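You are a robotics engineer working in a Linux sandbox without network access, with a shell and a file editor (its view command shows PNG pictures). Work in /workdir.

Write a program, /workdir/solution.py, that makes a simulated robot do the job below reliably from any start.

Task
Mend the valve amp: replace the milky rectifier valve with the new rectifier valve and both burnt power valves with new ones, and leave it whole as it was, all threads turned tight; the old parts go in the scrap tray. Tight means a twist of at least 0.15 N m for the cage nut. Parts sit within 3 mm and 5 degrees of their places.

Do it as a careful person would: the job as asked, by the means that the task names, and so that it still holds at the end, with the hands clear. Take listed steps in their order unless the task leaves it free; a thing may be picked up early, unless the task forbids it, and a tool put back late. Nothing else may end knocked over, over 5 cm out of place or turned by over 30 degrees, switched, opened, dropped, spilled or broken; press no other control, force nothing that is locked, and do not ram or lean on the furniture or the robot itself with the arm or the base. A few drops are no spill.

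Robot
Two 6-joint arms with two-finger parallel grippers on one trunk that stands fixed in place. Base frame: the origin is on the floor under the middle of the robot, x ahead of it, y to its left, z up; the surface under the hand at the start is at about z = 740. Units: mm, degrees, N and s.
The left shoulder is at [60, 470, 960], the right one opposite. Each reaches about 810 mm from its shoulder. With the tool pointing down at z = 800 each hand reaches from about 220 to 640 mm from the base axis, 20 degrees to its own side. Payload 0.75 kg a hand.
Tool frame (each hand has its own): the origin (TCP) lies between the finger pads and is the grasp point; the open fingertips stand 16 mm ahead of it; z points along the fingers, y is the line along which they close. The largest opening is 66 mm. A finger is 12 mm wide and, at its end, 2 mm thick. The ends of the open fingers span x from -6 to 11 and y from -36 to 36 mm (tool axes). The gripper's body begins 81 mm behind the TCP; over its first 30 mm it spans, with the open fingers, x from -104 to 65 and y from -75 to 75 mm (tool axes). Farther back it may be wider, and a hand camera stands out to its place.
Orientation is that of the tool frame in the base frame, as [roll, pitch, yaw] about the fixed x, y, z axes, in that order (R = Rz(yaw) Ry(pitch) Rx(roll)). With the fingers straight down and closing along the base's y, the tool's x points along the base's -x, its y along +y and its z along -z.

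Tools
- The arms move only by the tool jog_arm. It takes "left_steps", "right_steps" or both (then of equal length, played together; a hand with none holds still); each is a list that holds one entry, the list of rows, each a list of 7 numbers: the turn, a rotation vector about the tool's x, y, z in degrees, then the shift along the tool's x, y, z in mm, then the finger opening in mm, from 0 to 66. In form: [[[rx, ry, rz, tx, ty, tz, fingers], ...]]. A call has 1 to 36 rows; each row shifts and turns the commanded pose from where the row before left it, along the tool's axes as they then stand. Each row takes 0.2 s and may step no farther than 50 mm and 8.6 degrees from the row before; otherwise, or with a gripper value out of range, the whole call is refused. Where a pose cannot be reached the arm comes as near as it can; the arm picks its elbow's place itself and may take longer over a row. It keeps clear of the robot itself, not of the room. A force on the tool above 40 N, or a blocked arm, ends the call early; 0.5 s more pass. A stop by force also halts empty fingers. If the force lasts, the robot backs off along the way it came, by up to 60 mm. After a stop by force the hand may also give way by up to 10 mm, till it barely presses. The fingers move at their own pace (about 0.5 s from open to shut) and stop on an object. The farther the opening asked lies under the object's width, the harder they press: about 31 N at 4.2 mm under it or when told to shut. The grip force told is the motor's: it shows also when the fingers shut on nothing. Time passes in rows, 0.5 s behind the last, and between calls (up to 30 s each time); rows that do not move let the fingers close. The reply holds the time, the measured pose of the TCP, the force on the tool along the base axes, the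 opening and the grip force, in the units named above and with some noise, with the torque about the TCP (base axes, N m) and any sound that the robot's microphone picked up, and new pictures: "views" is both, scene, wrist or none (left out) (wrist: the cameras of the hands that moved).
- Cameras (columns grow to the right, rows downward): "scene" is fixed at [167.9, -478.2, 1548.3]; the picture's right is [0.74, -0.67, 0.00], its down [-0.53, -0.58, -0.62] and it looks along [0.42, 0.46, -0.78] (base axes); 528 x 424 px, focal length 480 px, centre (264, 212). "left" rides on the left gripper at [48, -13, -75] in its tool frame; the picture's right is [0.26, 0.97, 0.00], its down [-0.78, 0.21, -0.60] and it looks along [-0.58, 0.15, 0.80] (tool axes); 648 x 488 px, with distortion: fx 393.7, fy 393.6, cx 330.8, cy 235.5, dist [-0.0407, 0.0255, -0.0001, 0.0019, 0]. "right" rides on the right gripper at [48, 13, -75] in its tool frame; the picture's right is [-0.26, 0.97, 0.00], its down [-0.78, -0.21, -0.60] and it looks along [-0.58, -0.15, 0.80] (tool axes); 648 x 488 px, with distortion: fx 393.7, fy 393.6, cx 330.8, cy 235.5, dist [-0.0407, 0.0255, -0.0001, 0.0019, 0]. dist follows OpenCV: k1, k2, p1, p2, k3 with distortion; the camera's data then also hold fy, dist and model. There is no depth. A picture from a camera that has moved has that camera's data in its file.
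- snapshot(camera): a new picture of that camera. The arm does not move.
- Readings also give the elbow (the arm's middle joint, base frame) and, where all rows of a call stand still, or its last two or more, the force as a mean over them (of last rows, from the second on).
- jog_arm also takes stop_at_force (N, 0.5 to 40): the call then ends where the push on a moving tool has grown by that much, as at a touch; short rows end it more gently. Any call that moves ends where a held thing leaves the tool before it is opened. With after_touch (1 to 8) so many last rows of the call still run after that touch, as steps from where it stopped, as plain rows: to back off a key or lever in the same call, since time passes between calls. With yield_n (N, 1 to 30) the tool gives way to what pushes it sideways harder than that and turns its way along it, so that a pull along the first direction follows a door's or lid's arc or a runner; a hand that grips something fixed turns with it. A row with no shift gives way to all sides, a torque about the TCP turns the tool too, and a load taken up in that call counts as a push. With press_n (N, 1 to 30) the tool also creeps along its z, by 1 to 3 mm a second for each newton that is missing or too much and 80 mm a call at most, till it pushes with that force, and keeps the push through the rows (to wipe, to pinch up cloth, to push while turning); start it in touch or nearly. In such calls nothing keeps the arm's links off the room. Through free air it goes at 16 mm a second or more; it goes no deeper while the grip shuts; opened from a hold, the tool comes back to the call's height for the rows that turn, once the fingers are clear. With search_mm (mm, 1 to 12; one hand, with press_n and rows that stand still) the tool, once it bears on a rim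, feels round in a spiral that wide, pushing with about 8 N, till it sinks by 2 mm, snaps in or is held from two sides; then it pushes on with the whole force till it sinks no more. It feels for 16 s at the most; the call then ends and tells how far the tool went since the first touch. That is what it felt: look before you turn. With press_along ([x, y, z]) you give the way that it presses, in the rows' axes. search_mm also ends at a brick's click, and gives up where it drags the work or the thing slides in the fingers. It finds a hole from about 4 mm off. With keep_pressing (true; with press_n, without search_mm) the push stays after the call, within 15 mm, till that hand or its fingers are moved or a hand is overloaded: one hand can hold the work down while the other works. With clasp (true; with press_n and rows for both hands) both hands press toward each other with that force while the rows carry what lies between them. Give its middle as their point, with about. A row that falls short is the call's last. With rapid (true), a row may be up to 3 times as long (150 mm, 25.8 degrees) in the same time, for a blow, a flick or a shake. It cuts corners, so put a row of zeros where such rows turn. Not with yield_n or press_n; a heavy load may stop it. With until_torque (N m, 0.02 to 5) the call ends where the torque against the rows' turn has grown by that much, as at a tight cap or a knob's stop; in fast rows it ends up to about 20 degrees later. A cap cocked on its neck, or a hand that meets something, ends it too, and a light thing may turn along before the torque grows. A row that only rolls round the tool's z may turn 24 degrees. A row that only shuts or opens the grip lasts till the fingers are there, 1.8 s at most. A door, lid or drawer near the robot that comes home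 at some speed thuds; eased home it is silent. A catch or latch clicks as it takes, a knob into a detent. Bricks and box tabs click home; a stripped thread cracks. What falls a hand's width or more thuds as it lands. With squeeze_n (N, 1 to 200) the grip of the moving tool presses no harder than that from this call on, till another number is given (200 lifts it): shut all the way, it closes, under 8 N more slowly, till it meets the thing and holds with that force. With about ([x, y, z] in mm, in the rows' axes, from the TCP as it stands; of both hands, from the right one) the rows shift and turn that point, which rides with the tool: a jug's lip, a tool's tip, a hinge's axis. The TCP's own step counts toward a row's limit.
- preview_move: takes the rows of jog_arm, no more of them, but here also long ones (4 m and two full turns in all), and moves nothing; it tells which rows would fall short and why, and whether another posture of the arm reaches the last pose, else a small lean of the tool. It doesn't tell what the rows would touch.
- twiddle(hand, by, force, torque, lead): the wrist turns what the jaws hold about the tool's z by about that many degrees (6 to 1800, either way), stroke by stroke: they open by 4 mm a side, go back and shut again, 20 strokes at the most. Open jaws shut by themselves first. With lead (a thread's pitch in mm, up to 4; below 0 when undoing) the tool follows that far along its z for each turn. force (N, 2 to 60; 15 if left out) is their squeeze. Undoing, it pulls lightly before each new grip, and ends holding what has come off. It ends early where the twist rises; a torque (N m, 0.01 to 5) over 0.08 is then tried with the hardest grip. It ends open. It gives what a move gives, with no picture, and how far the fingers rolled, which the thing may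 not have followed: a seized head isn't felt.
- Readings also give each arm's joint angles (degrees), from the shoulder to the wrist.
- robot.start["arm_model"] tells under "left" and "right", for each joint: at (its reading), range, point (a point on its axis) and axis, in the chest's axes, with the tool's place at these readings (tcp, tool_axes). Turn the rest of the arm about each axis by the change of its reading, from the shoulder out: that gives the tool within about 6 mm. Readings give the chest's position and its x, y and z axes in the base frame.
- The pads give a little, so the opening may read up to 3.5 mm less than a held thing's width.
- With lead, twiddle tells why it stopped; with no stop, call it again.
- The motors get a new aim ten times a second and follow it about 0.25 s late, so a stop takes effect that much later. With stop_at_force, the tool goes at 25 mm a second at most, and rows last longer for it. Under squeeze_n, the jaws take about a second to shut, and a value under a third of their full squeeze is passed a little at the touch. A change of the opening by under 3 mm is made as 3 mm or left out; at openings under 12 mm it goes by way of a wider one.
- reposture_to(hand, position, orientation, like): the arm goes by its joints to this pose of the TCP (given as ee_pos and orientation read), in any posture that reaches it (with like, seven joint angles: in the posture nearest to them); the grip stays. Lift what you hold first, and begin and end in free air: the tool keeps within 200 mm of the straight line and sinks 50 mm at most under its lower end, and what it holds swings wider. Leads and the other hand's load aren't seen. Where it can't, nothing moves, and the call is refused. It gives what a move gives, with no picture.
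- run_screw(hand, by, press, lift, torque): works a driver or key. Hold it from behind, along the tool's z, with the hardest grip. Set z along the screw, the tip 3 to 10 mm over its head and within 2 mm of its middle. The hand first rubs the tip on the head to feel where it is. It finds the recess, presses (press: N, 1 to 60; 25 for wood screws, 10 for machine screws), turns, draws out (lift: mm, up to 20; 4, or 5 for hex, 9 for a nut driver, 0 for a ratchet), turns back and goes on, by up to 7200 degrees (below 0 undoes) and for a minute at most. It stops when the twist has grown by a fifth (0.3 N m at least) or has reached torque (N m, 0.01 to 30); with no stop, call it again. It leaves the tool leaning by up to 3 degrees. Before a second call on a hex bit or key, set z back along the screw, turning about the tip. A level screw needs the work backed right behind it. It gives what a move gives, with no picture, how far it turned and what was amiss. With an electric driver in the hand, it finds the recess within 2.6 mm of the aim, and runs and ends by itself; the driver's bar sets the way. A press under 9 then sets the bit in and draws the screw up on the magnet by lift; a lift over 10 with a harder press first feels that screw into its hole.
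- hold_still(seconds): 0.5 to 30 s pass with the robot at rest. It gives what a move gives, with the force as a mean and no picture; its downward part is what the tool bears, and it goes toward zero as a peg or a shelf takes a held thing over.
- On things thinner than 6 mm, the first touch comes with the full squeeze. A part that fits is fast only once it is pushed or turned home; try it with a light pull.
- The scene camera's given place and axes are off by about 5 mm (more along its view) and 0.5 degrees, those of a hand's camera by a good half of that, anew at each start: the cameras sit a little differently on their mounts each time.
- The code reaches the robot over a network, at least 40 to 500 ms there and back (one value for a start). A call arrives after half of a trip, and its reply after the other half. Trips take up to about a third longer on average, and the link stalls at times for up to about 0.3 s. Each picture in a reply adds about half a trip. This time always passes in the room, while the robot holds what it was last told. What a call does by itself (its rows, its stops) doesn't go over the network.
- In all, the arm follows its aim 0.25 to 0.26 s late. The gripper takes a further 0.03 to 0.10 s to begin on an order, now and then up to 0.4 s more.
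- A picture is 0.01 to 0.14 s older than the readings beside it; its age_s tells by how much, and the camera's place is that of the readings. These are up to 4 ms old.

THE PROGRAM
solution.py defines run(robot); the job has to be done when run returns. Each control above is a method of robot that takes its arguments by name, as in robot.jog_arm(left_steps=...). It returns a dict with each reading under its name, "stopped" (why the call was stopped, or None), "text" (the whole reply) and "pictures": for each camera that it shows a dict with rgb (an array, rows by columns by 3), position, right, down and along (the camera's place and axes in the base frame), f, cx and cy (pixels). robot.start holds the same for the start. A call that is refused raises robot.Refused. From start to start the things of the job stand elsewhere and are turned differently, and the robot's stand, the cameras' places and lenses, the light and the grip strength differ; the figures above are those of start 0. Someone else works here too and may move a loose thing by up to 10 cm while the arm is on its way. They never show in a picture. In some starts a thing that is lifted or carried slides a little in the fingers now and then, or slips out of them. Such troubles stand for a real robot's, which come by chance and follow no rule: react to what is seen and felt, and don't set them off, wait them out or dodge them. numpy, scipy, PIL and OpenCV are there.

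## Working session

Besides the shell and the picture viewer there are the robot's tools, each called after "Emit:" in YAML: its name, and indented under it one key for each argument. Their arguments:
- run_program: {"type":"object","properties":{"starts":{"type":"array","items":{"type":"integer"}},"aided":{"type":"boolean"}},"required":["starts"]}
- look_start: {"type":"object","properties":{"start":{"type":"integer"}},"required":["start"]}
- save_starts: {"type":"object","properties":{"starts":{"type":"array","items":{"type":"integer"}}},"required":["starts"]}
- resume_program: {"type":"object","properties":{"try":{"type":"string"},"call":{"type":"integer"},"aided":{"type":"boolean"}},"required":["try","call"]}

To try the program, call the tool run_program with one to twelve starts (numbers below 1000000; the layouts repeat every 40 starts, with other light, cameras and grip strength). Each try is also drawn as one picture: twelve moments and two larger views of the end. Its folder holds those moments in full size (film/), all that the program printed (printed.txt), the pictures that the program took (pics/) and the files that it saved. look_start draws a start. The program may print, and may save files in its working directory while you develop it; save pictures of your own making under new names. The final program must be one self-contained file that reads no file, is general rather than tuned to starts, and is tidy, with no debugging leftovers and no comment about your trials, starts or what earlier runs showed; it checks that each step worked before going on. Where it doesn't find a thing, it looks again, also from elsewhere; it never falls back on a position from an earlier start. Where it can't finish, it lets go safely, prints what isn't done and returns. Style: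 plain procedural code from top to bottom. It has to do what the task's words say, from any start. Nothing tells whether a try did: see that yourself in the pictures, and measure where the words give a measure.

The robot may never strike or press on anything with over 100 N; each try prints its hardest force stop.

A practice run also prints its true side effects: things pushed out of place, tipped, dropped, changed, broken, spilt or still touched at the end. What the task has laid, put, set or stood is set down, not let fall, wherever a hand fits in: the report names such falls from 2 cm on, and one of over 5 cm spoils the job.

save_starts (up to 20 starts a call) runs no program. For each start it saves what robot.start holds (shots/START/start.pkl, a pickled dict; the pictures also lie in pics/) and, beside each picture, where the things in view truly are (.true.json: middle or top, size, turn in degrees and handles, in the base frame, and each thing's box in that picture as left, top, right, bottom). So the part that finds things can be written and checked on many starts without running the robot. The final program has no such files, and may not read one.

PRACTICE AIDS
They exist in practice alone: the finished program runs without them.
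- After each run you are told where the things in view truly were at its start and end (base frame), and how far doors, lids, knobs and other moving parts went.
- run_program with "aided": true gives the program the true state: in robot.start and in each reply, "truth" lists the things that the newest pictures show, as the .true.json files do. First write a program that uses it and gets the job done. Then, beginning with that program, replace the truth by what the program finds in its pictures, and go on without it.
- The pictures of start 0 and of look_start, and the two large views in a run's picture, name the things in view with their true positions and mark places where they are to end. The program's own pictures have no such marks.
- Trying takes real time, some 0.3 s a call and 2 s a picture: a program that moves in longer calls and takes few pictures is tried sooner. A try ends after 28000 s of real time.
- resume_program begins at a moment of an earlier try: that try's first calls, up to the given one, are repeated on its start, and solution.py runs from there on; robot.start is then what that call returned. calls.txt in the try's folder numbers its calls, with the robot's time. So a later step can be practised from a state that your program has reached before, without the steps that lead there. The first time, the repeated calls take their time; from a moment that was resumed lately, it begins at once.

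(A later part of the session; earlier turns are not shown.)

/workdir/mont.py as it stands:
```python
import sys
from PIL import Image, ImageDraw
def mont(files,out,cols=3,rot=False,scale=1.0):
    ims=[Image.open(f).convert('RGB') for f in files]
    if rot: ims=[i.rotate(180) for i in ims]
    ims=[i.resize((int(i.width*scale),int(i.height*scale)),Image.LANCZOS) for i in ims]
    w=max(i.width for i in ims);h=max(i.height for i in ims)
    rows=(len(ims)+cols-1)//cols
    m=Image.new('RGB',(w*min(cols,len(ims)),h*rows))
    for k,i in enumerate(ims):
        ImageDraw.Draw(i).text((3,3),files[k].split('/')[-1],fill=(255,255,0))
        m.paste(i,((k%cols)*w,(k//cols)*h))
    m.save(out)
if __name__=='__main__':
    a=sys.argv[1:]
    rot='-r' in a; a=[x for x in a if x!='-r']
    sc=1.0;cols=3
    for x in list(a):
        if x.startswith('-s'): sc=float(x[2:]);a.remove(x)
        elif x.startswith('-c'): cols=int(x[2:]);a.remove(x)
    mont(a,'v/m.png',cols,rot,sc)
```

View /workdir/runs/066_start162/film.png

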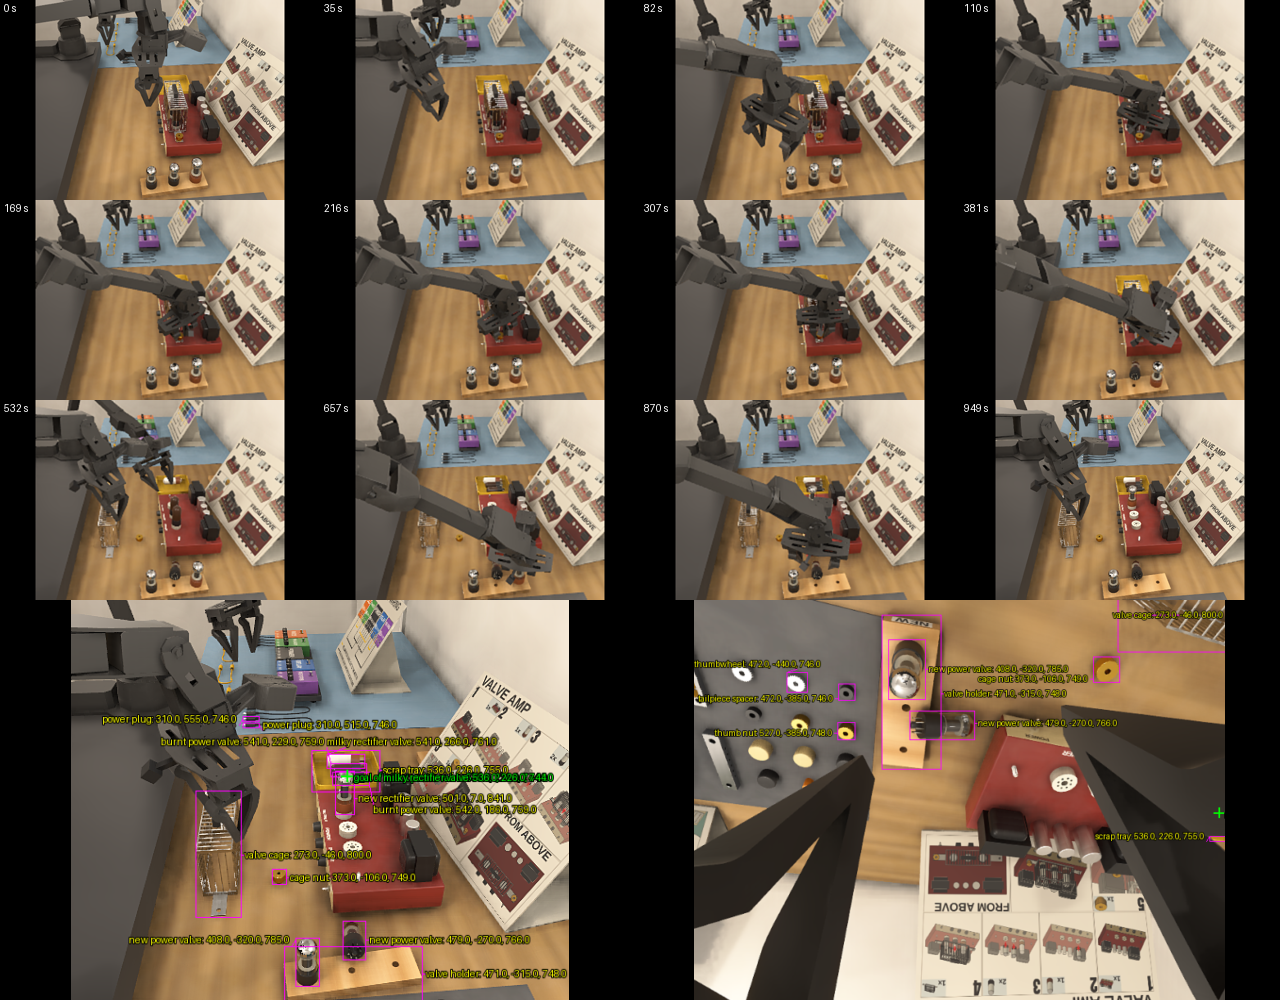

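View /workdir/runs/066_start163/film.png

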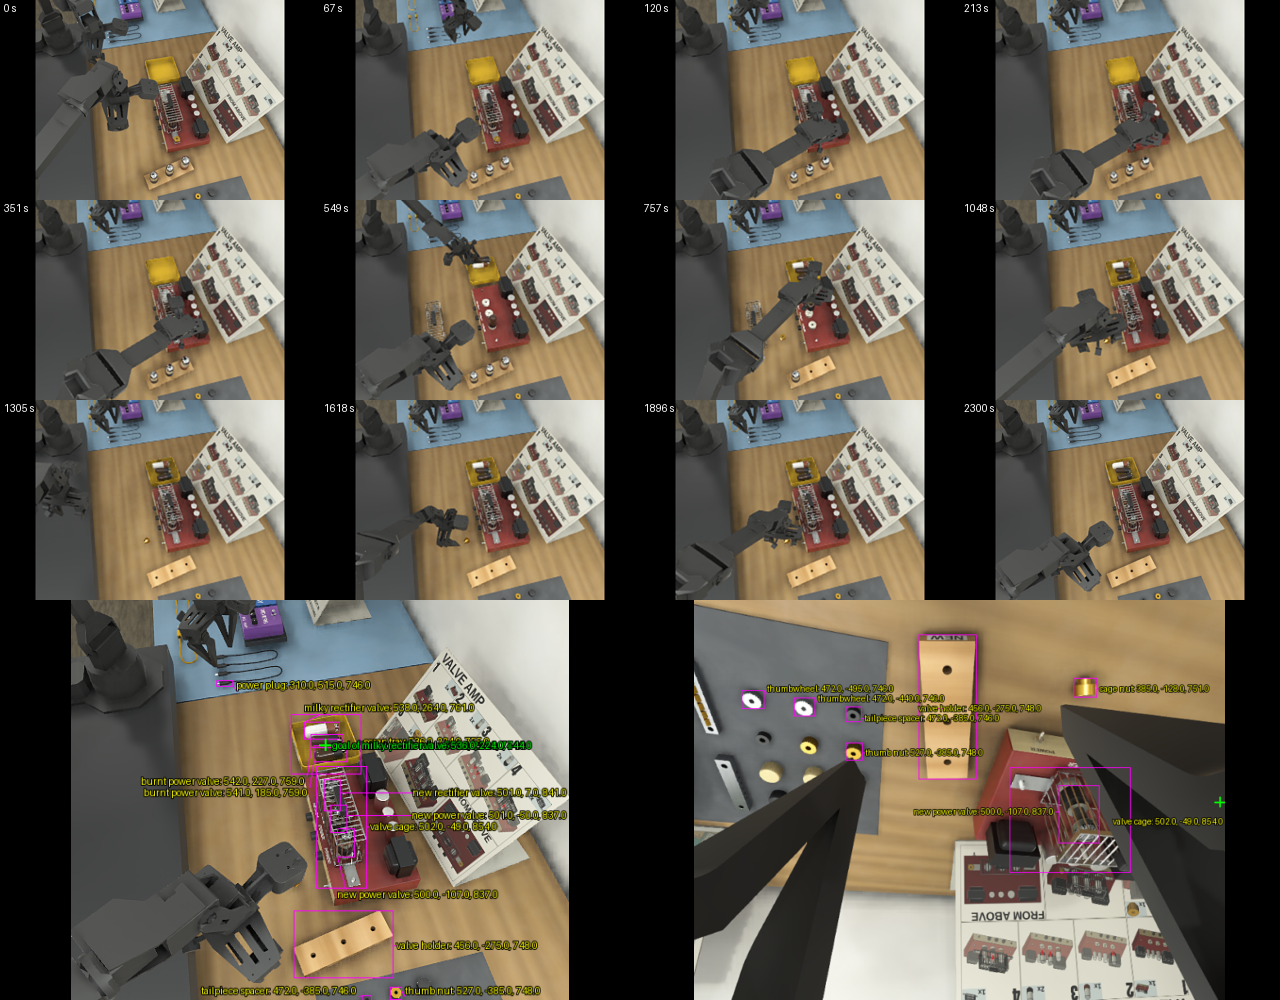

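```bash
cd /workdir
for s in 162 163; do echo == $s; ls runs/066_start$s; ls runs/066_start$s/pics | tr '\n' ' ' | cut -c1-3000; echo; grep -nE "left the|stop" runs/066_start$s/calls.txt | head; done; cat dev/sol_drop.py; cat dev/sol_full.py
```

```text
== 162
calls.txt
film
film.png
pics
printed.txt
solution.py
000_left.json 000_left.png 000_right.json 000_right.png 000_scene.json 000_scene.png 005_right.json 005_right.png 007_right.json 007_right.png 010_right.json 010_right.png 011_right.json 011_right.png 017_left.json 017_left.png 019_left.json 019_left.png 021_left.json 021_left.png 022_left.json 022_left.png 029_left.json 029_left.png 032_left.json 032_left.png 033_left.json 033_left.png 037_right.json 037_right.png 040_right.json 040_right.png 041_right.json 041_right.png 045_right.json 045_right.png 047_right.json 047_right.png 130_right.json 130_right.png 132_right.json 132_right.png 133_right.json 133_right.png 136_right.json 136_right.png 139_right.json 139_right.png 149_right.json 149_right.png 151_right.json 151_right.png 160_right.json 160_right.png 163_right.json 163_right.png 170_right.json 170_right.png 172_right.json 172_right.png 174_right.json 174_right.png 188_right.json 188_right.png 190_right.json 190_right.png 197_right.json 197_right.png 201_left.json 201_left.png 203_left.json 203_left.png 214_left.json 214_left.png 223_left.json 223_left.png 227_left.json 227_left.png 229_left.json 229_left.png 238_left.json 238_left.png 247_left.json 247_left.png 250_left.json 250_left.png 252_left.json 252_left.png 264_left.json 264_left.png 273_left.json 273_left.png 277_right.json 277_right.png 279_right.json 279_right.png 291_right.json 291_right.png 292_left.json 292_left.png 299_right.json 299_right.png 300_left.json 300_left.png 310_right.json 310_right.png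 311_left.json 311_left.png 314_right.json 314_right.png 322_right.json 322_right.png 324_right.json 324_right.png 325_right.json 325_right.png 327_right.json 327_right.png 334_right.json 334_right.png 337_right.json 337_right.png 338_right.json 338_right.png 340_right.json 340_right.png 347_right.json 347_right.png 349_right.json 349_right.png 350_right.json 350_right.png 353_right.json 353_right.png 360_right.json 360_right.png 362_right.json 362_right.png 363_right.json 363_right.png 365_right.json 365_right.png 373_right.json 373_right.png 375_right.json 375_right.png 376_right.json 376_right.png 378_right.json 378_right.png 386_right.json 386_right.png 388_right.json 388_right.png 389_right.json 389_right.png 391_right.json 391_right.png 

== 163
calls.txt
film
film.png
pics
printed.txt
solution.py
000_left.json 000_left.png 000_right.json 000_right.png 000_scene.json 000_scene.png 005_right.json 005_right.png 007_right.json 007_right.png 010_right.json 010_right.png 011_right.json 011_right.png 017_left.json 017_left.png 019_left.json 019_left.png 022_left.json 022_left.png 023_left.json 023_left.png 029_left.json 029_left.png 032_left.json 032_left.png 033_left.json 033_left.png 037_right.json 037_right.png 040_right.json 040_right.png 041_right.json 041_right.png 045_right.json 045_right.png 049_right.json 049_right.png 128_right.json 128_right.png 130_right.json 130_right.png 139_right.json 139_right.png 141_right.json 141_right.png 143_right.json 143_right.png 157_right.json 157_right.png 159_right.json 159_right.png 168_right.json 168_right.png 171_left.json 171_left.png 173_left.json 173_left.png 187_left.json 187_left.png 197_left.json 197_left.png 201_left.json 201_left.png 203_left.json 203_left.png 214_left.json 214_left.png 222_left.json 222_left.png 225_left.json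 225_left.png 228_left.json 228_left.png 237_left.json 237_left.png 246_left.json 246_left.png 250_right.json 250_right.png 253_right.json 253_right.png 266_right.json 266_right.png 268_left.json 268_left.png 275_right.json 275_right.png 276_left.json 276_left.png 286_right.json 286_right.png 287_left.json 287_left.png 290_right.json 290_right.png 293_right.json 293_right.png 306_right.json 306_right.png 307_left.json 307_left.png 309_right.json 309_right.png 310_left.json 310_left.png 319_right.json 319_right.png 320_left.json 320_left.png 324_right.json 324_right.png 326_right.json 326_right.png 337_right.json 337_right.png 338_left.json 338_left.png 345_right.json 345_right.png 346_left.json 346_left.png 356_right.json 356_right.png 357_left.json 357_left.png 361_right.json 361_right.png 364_right.json 364_right.png 376_right.json 376_right.png 377_left.json 377_left.png 380_right.json 380_right.png 381_left.json 381_left.png 385_right.json 385_right.png 386_left.json 386_left.png 390_right.json 390_right.png 391_left.json 391_left.png 398_right.json 398_right.png 399_left.json 399_left.png 402_right.json 402_right.png 405_right.json 405_right.png 422_right.json 422_right.png 424_right.json 424_right.png 425_right.json 425_right.png 427_right.json 427_right.png 430_right.json 430_right.png 432_right.json 432_right.png 433_right.json 433_right.png 435_right.json 435_right.png 437_right.json 437_right.png 439_right.json 439_right.png 441_right.json 441_right.png 442_right.json 442_right.png 445_right.json 445_right.png 447_right.json 447_right.png 449_right.json 449_right.png 451_right.json 451_right.png 452_right.json 452_right.png 455_left.json 455_left.png 458_left.json 458_left.png 459_left.json 459_left.png 462_right.json 462_right.png 469_right.json 469_right.png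 471_right.json 471_right.png 473_right.json 473_right.png 474_right.json 474_right.png 477_right.json 477_right.png 479_right.json 479_right.png 480_right.json 480_right.png 482_right.json 482_right.png 

import sys; sys.path.insert(0,'/workdir/dev')
import hook, pickle, numpy as np
import main as m
PLAN={1:{1:15,4:30},2:{1:45,5:120},3:{1:120,6:250},4:{1:230,4:330},5:{2:30,5:40},6:{2:70,6:150},9:{2:130,4:200},10:{2:200,5:300},
      11:{2:330,7:100},12:{1:80,8:30,11:150},13:{2:100,10:250},14:{1:30,9:200,11:330}}
def run(robot):
    K=pickle.load(open('/workdir/dev/startkeys.pkl','rb')); here=np.r_[robot.start['right_ee_pos'],robot.start['left_ee_pos']]
    plan=PLAN[min(K,key=lambda k:np.linalg.norm(K[k]-here))]; print('plan',plan)
    attempt=m.attempt
    def with_drop(robot,cell,step,*a):
        k=[k for k,s in enumerate(m.STEPS) if s[1] is step and tuple(s[2:])==a]
        hook.S['drop']=plan.get(k[0]) if k else None
        return attempt(robot,cell,step,*a)
    m.attempt=with_drop
    m.run(hook.Robot(robot))
import sys; sys.path.insert(0,'/workdir/dev')
import hook
import main as m
def run(robot):
    m.run(hook.Robot(robot))
```

```bash
cd /workdir; ls dev; ls runs/066_start162/film; sed -n '108,150p' runs/066_start162/calls.txt | tr '\n' ';'; P=runs/066_start162/pics; python3 mont.py -c3 $P/130_right.png $P/132_right.png $P/133_right.png $P/136_right.png $P/139_right.png $P/149_right.png $P/151_right.png $P/160_right.png $P/163_right.png
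```

```text
__pycache__
amp1.py
amp2.py
ba0.py
ba1.py
cagefit.py
cams0.pkl
cams1.pkl
chk.py
coarse.py
collect.py
corr1.py
data.py
dims.pkl
dims2.pkl
drops.py
dry.py
ev.py
fing.py
fing2.py
fing3.py
grasp.py
hook.py
hull.py
kin.py
main.py
matestat.py
models.py
moved.py
nutmap.py
nutset.pkl
nutset.py
reach.py
reach2.py
replay_amp.py
replay_amp2.py
replay_amp3.py
rig.py
scan.py
seektest.py
show.py
slides.py
sol_belief.py
sol_drop.py
sol_full.py
sol_lag.py
sol_nutoff.py
sol_peek.py
sol_res.py
sol_stuck.py
sol_survey.py
sol_survey2.py
sol_twist.py
startkeys.pkl
stiff.py
t_find.py
t_kin.py
tf3.py
tf4.py
tf5.py
truefit.pkl
truefit.py
truefit2.pkl
truefit3.pkl
unwrap.py
viz.py
zoom.py
00_0s.png
01_35s.png
02_82s.png
03_110s.png
04_169s.png
05_216s.png
06_307s.png
07_381s.png
08_532s.png
09_657s.png
10_870s.png
11_949s.png
108 359.3 s jog_arm;109 362.0 s jog_arm;110 363.2 s hold_still;111 364.4 s hold_still;112 366.1 s jog_arm;113 368.8 s jog_arm;114 370.5 s jog_arm;115 375.3 s jog_arm;116 375.5 s snapshot;117 378.5 s jog_arm;118 378.7 s snapshot;119 381.1 s jog_arm;120 383.6 s jog_arm;121 385.3 s jog_arm;122 387.4 s jog_arm;123 389.5 s jog_arm;124 391.6 s jog_arm;125 393.9 s jog_arm;126 394.1 s snapshot;127 401.9 s jog_arm;128 402.1 s snapshot;129 404.6 s jog_arm;130 406.5 s jog_arm;131 408.0 s jog_arm;132 409.7 s jog_arm;133 412.6 s jog_arm;134 414.3 s jog_arm;135 414.5 s snapshot;136 420.1 s jog_arm;137 420.2 s snapshot;138 422.8 s jog_arm;139 423.0 s snapshot;140 425.1 s jog_arm;141 427.6 s jog_arm;142 429.3 s jog_arm;143 431.4 s jog_arm;144 433.4 s jog_arm;145 435.6 s jog_arm;146 437.7 s jog_arm;147 439.8 s jog_arm;148 442.1 s jog_arm;149 444.4 s jog_arm;150 447.5 s jog_arm;
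```

View /workdir/v/m.png

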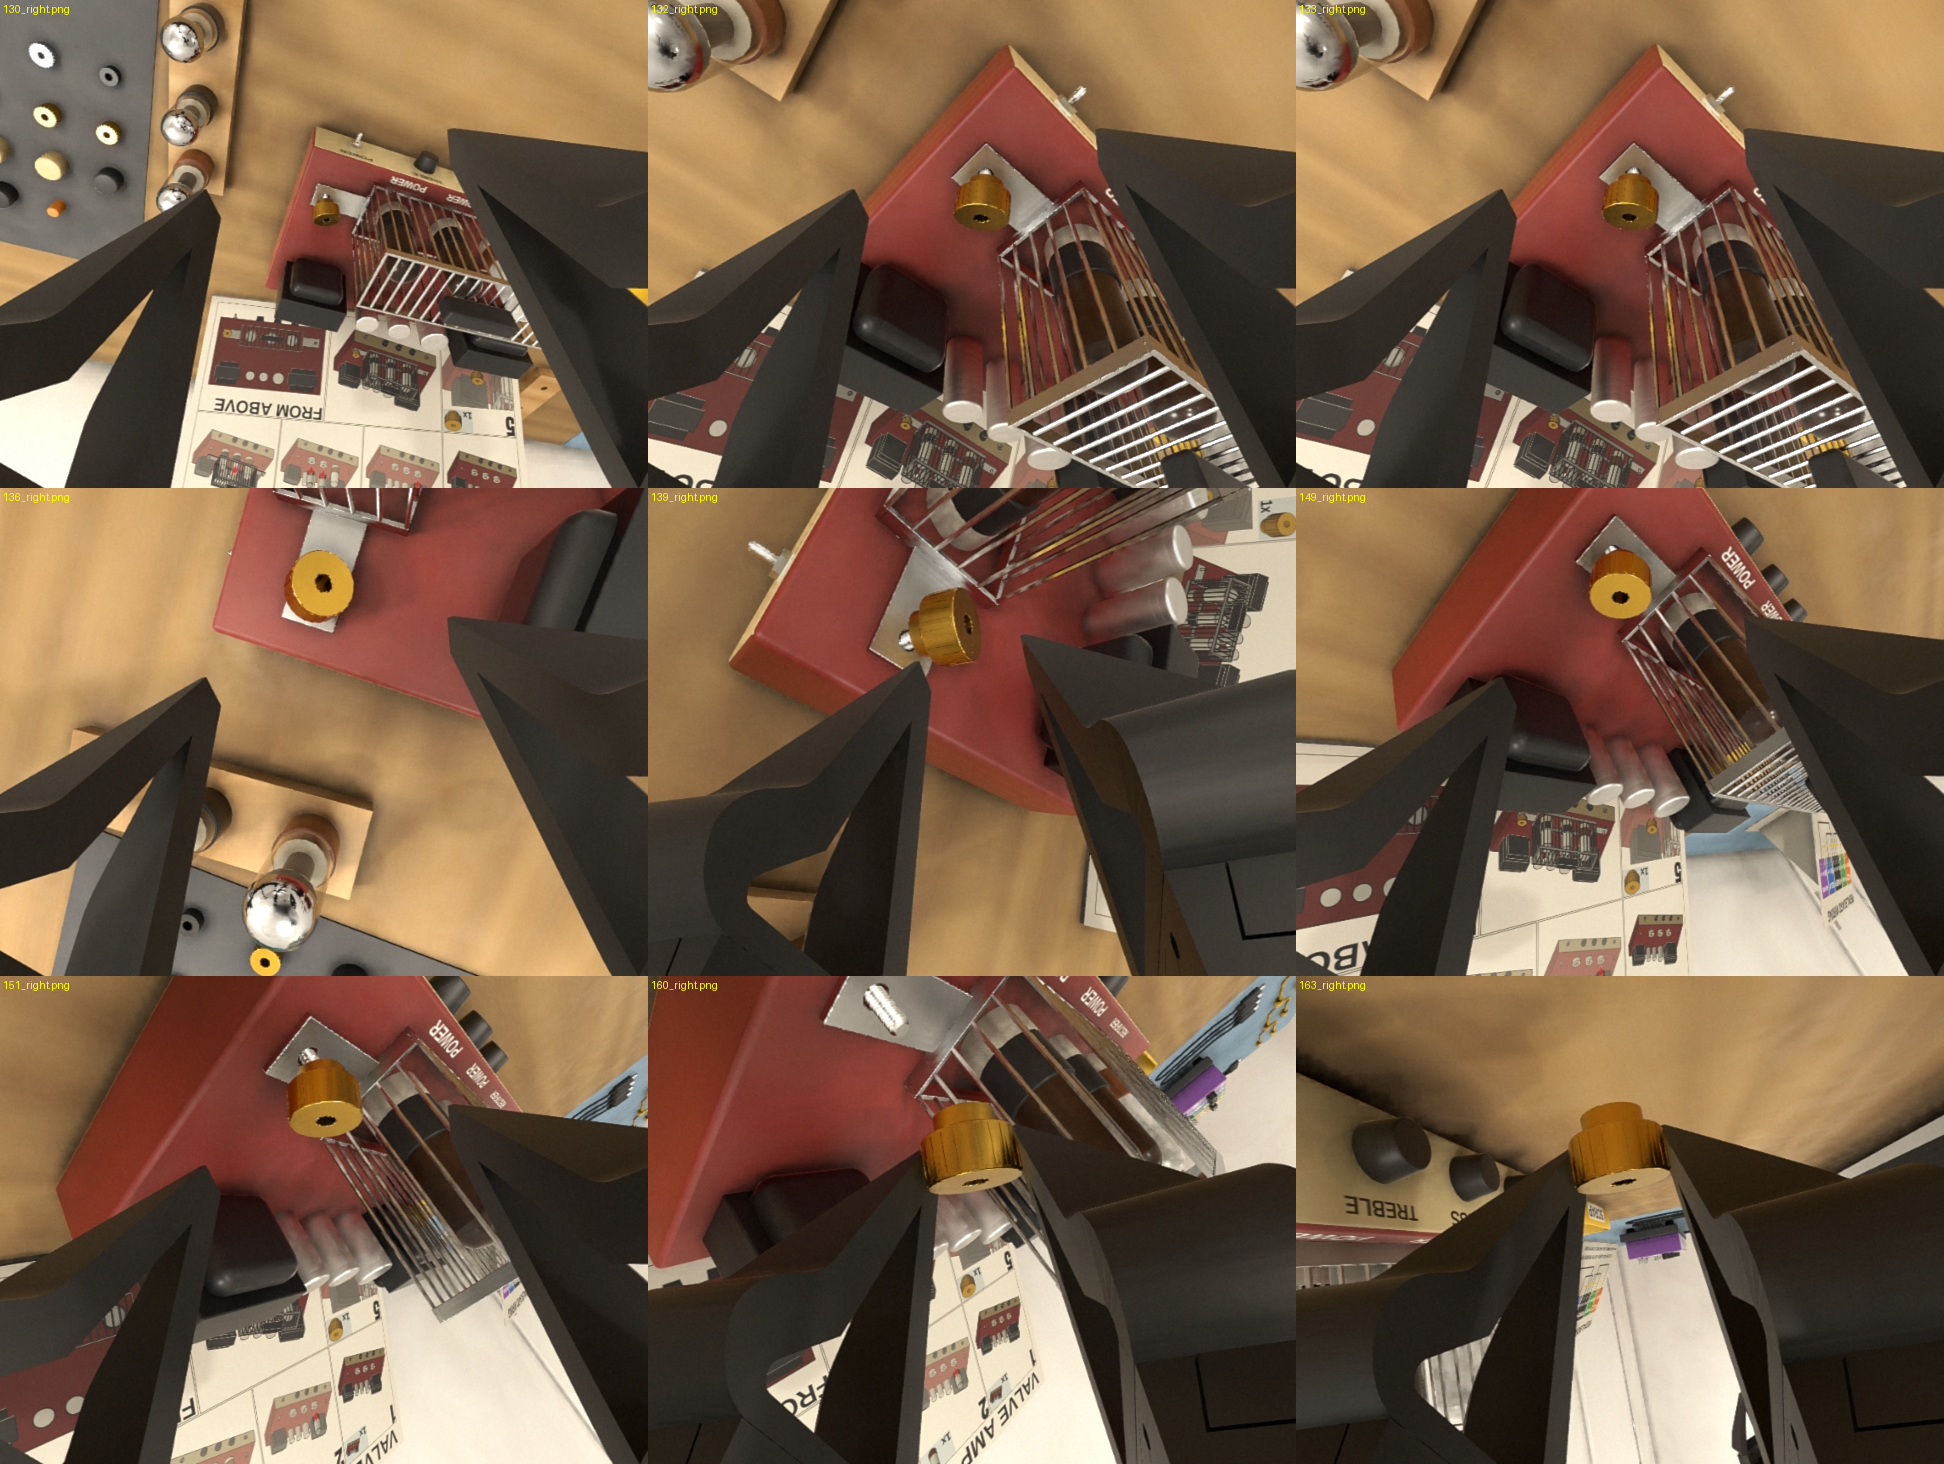

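```bash
cd /workdir; sed -n '92,112p' runs/066_start162/calls.txt | tr '\n' ';'; cat runs/066_start162/pics/136_right.json; cat dev/replay_amp3.py | head -40; cat dev/sol_peek.py; cat dev/sol_res.py
```

```text
92 317.8 s jog_arm;93 319.0 s hold_still;94 320.2 s hold_still;95 321.9 s jog_arm;96 324.8 s jog_arm;97 326.7 s jog_arm;98 331.5 s jog_arm;99 331.7 s snapshot;100 338.1 s jog_arm;101 338.3 s snapshot;102 343.1 s snapshot;103 350.4 s jog_arm;104 350.6 s snapshot;105 353.8 s jog_arm;106 357.1 s jog_arm;107 357.3 s snapshot;108 359.3 s jog_arm;109 362.0 s jog_arm;110 363.2 s hold_still;111 364.4 s hold_still;112 366.1 s jog_arm;{"position": [539.2, -198.0, 965.1], "right": [0.9281, 0.3429, -0.1446], "down": [0.3597, -0.9264, 0.1113], "along": [-0.0959, -0.1554, -0.9832], "f": 393.7, "cx": 330.8, "cy": 235.5, "fy": 393.6, "dist": [-0.0407, 0.0255, -0.0001, 0.0019, 0], "model": "radial", "age_s": 0.045}import sys; sys.path.insert(0,'/workdir/dev')
from replay_amp import *
def var(arm,picture):
    amp = body(np.eye(4), amp_shape())
    cage = body(place(z=DECK), cage_shape(), amp)
    views=[(picture, arm["camera"], [arm["hand"], amp, cage])]
    arm["hand"]["spread"] = np.array([12, 12, 12, 0.5, 0.5, 0.5])
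    hunt(views, amp, [turn(z=yaw)@turn(y=t) for yaw in range(-30, 31, 5) for t in (-3,3)], (520, 0, TABLE), 170, 10)
    return views,amp,cage
if __name__=='__main__':
    out={}
    for d,name,f in cases()[int(sys.argv[1])::int(sys.argv[2])]:
        arm,picture=setup(d,name,f); read=where(arm)
        views,amp,cage=var(arm,picture)
        out[os.path.basename(d),name]=dict(read=read,hand=inv(own_pose(amp))@where(arm),amp=own_pose(amp),m=(amp['match'],cage['match'],share_matched([amp,cage]),amp['seen']),doubt=arm['hand']['doubt'])
        pickle.dump(out,open(f'/tmp/amp3_{sys.argv[1]}.pkl','wb'))
def run(robot):
    print(robot.start['text'])
    for name,row in [('left',[0,0,0,0,0,0,66]),('left',[0,0,0,0,0,-10,66]),('left',[0,0,0,0,10,0,66]),('left',[0,0,0,0,40,0,66]),('right',[0,0,0,0,-30,0,66])]:
        r=robot.jog_arm(**{name+'_steps':[[row]]},views='none')
        print(name,row,r['stopped'],r['text'][:420])
import sys; sys.path.insert(0,'/workdir/dev')
import hook
import main as m
def run(robot):
    start=robot.start
    robot=hook.Robot(robot)
    cell=hook.restore('048_start125','s1'); nut=cell['nut']; R=cell['right']
    for a in cell['left'],R:
        m.note(a,start); a['aim']=m.forward(a,m.aim_for(a,a['joints']))
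    nut.update(pose=m.up(m.NUT_HOME,6),parent=cell['amp'])
    m.set_grip(R,33)
    m.release(R)
    m.approach(cell,R,nut,m.NUT_GRIP)
    m.twirl(R,nut,-1,0,1.5)
    robot.snapshot(camera='right'); hook.truth('cage nut')
    hook.say('lift',m.lift_nut(R,nut))
    robot.snapshot(camera='right'); hook.truth('cage nut')
    m.set_nut_aside(cell,55)
```

```bash
cd /workdir; P=runs/066_start163/pics; ls $P | grep png | tr '\n' ' ' | cut -c1500-; python3 mont.py -c4 $P/422_right.png $P/424_right.png $P/425_right.png $P/427_right.png $P/430_right.png $P/432_right.png $P/433_right.png $P/435_right.png $P/437_right.png $P/439_right.png $P/441_right.png $P/442_right.png
```

```text
png 490_right.png 492_right.png 495_right.png 497_right.png 498_right.png 500_right.png 502_right.png 504_right.png 505_right.png 508_left.png 510_left.png 511_left.png 515_right.png 522_right.png 524_right.png 526_right.png 527_right.png 529_right.png 531_right.png 532_right.png 535_right.png 537_right.png 538_right.png 540_right.png 542_right.png 543_right.png 545_right.png 547_right.png 548_right.png 550_right.png 553_right.png 554_right.png 556_right.png 558_right.png 560_right.png 561_right.png 564_left.png 566_left.png 567_left.png 570_right.png 573_right.png 580_right.png 582_right.png 583_right.png 585_right.png 587_right.png 588_right.png 590_right.png 592_right.png 593_right.png 595_right.png 598_right.png 600_right.png 601_right.png 603_right.png 605_right.png 607_right.png 609_right.png 611_right.png 612_right.png 615_left.png 617_left.png 618_left.png 621_left.png 623_left.png 624_left.png 626_left.png 628_left.png 629_left.png 632_right.png 634_right.png 641_right.png 643_right.png 644_right.png 647_right.png 649_right.png 650_right.png 652_right.png 654_right.png 655_right.png 657_right.png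 659_right.png 660_right.png 662_right.png 664_right.png 665_right.png 667_right.png 670_right.png 671_right.png 673_right.png 675_right.png 677_right.png 678_right.png 680_right.png 682_right.png 683_right.png 686_left.png 688_left.png 689_left.png 692_right.png 700_right.png 702_right.png 703_right.png 705_right.png 707_right.png 708_right.png 710_right.png 712_right.png 713_right.png 715_right.png 717_right.png 718_right.png 720_right.png 722_right.png 723_right.png 725_right.png 728_right.png 730_right.png 732_right.png 734_right.png 735_right.png 738_left.png 740_left.png 741_left.png 744_right.png 
```

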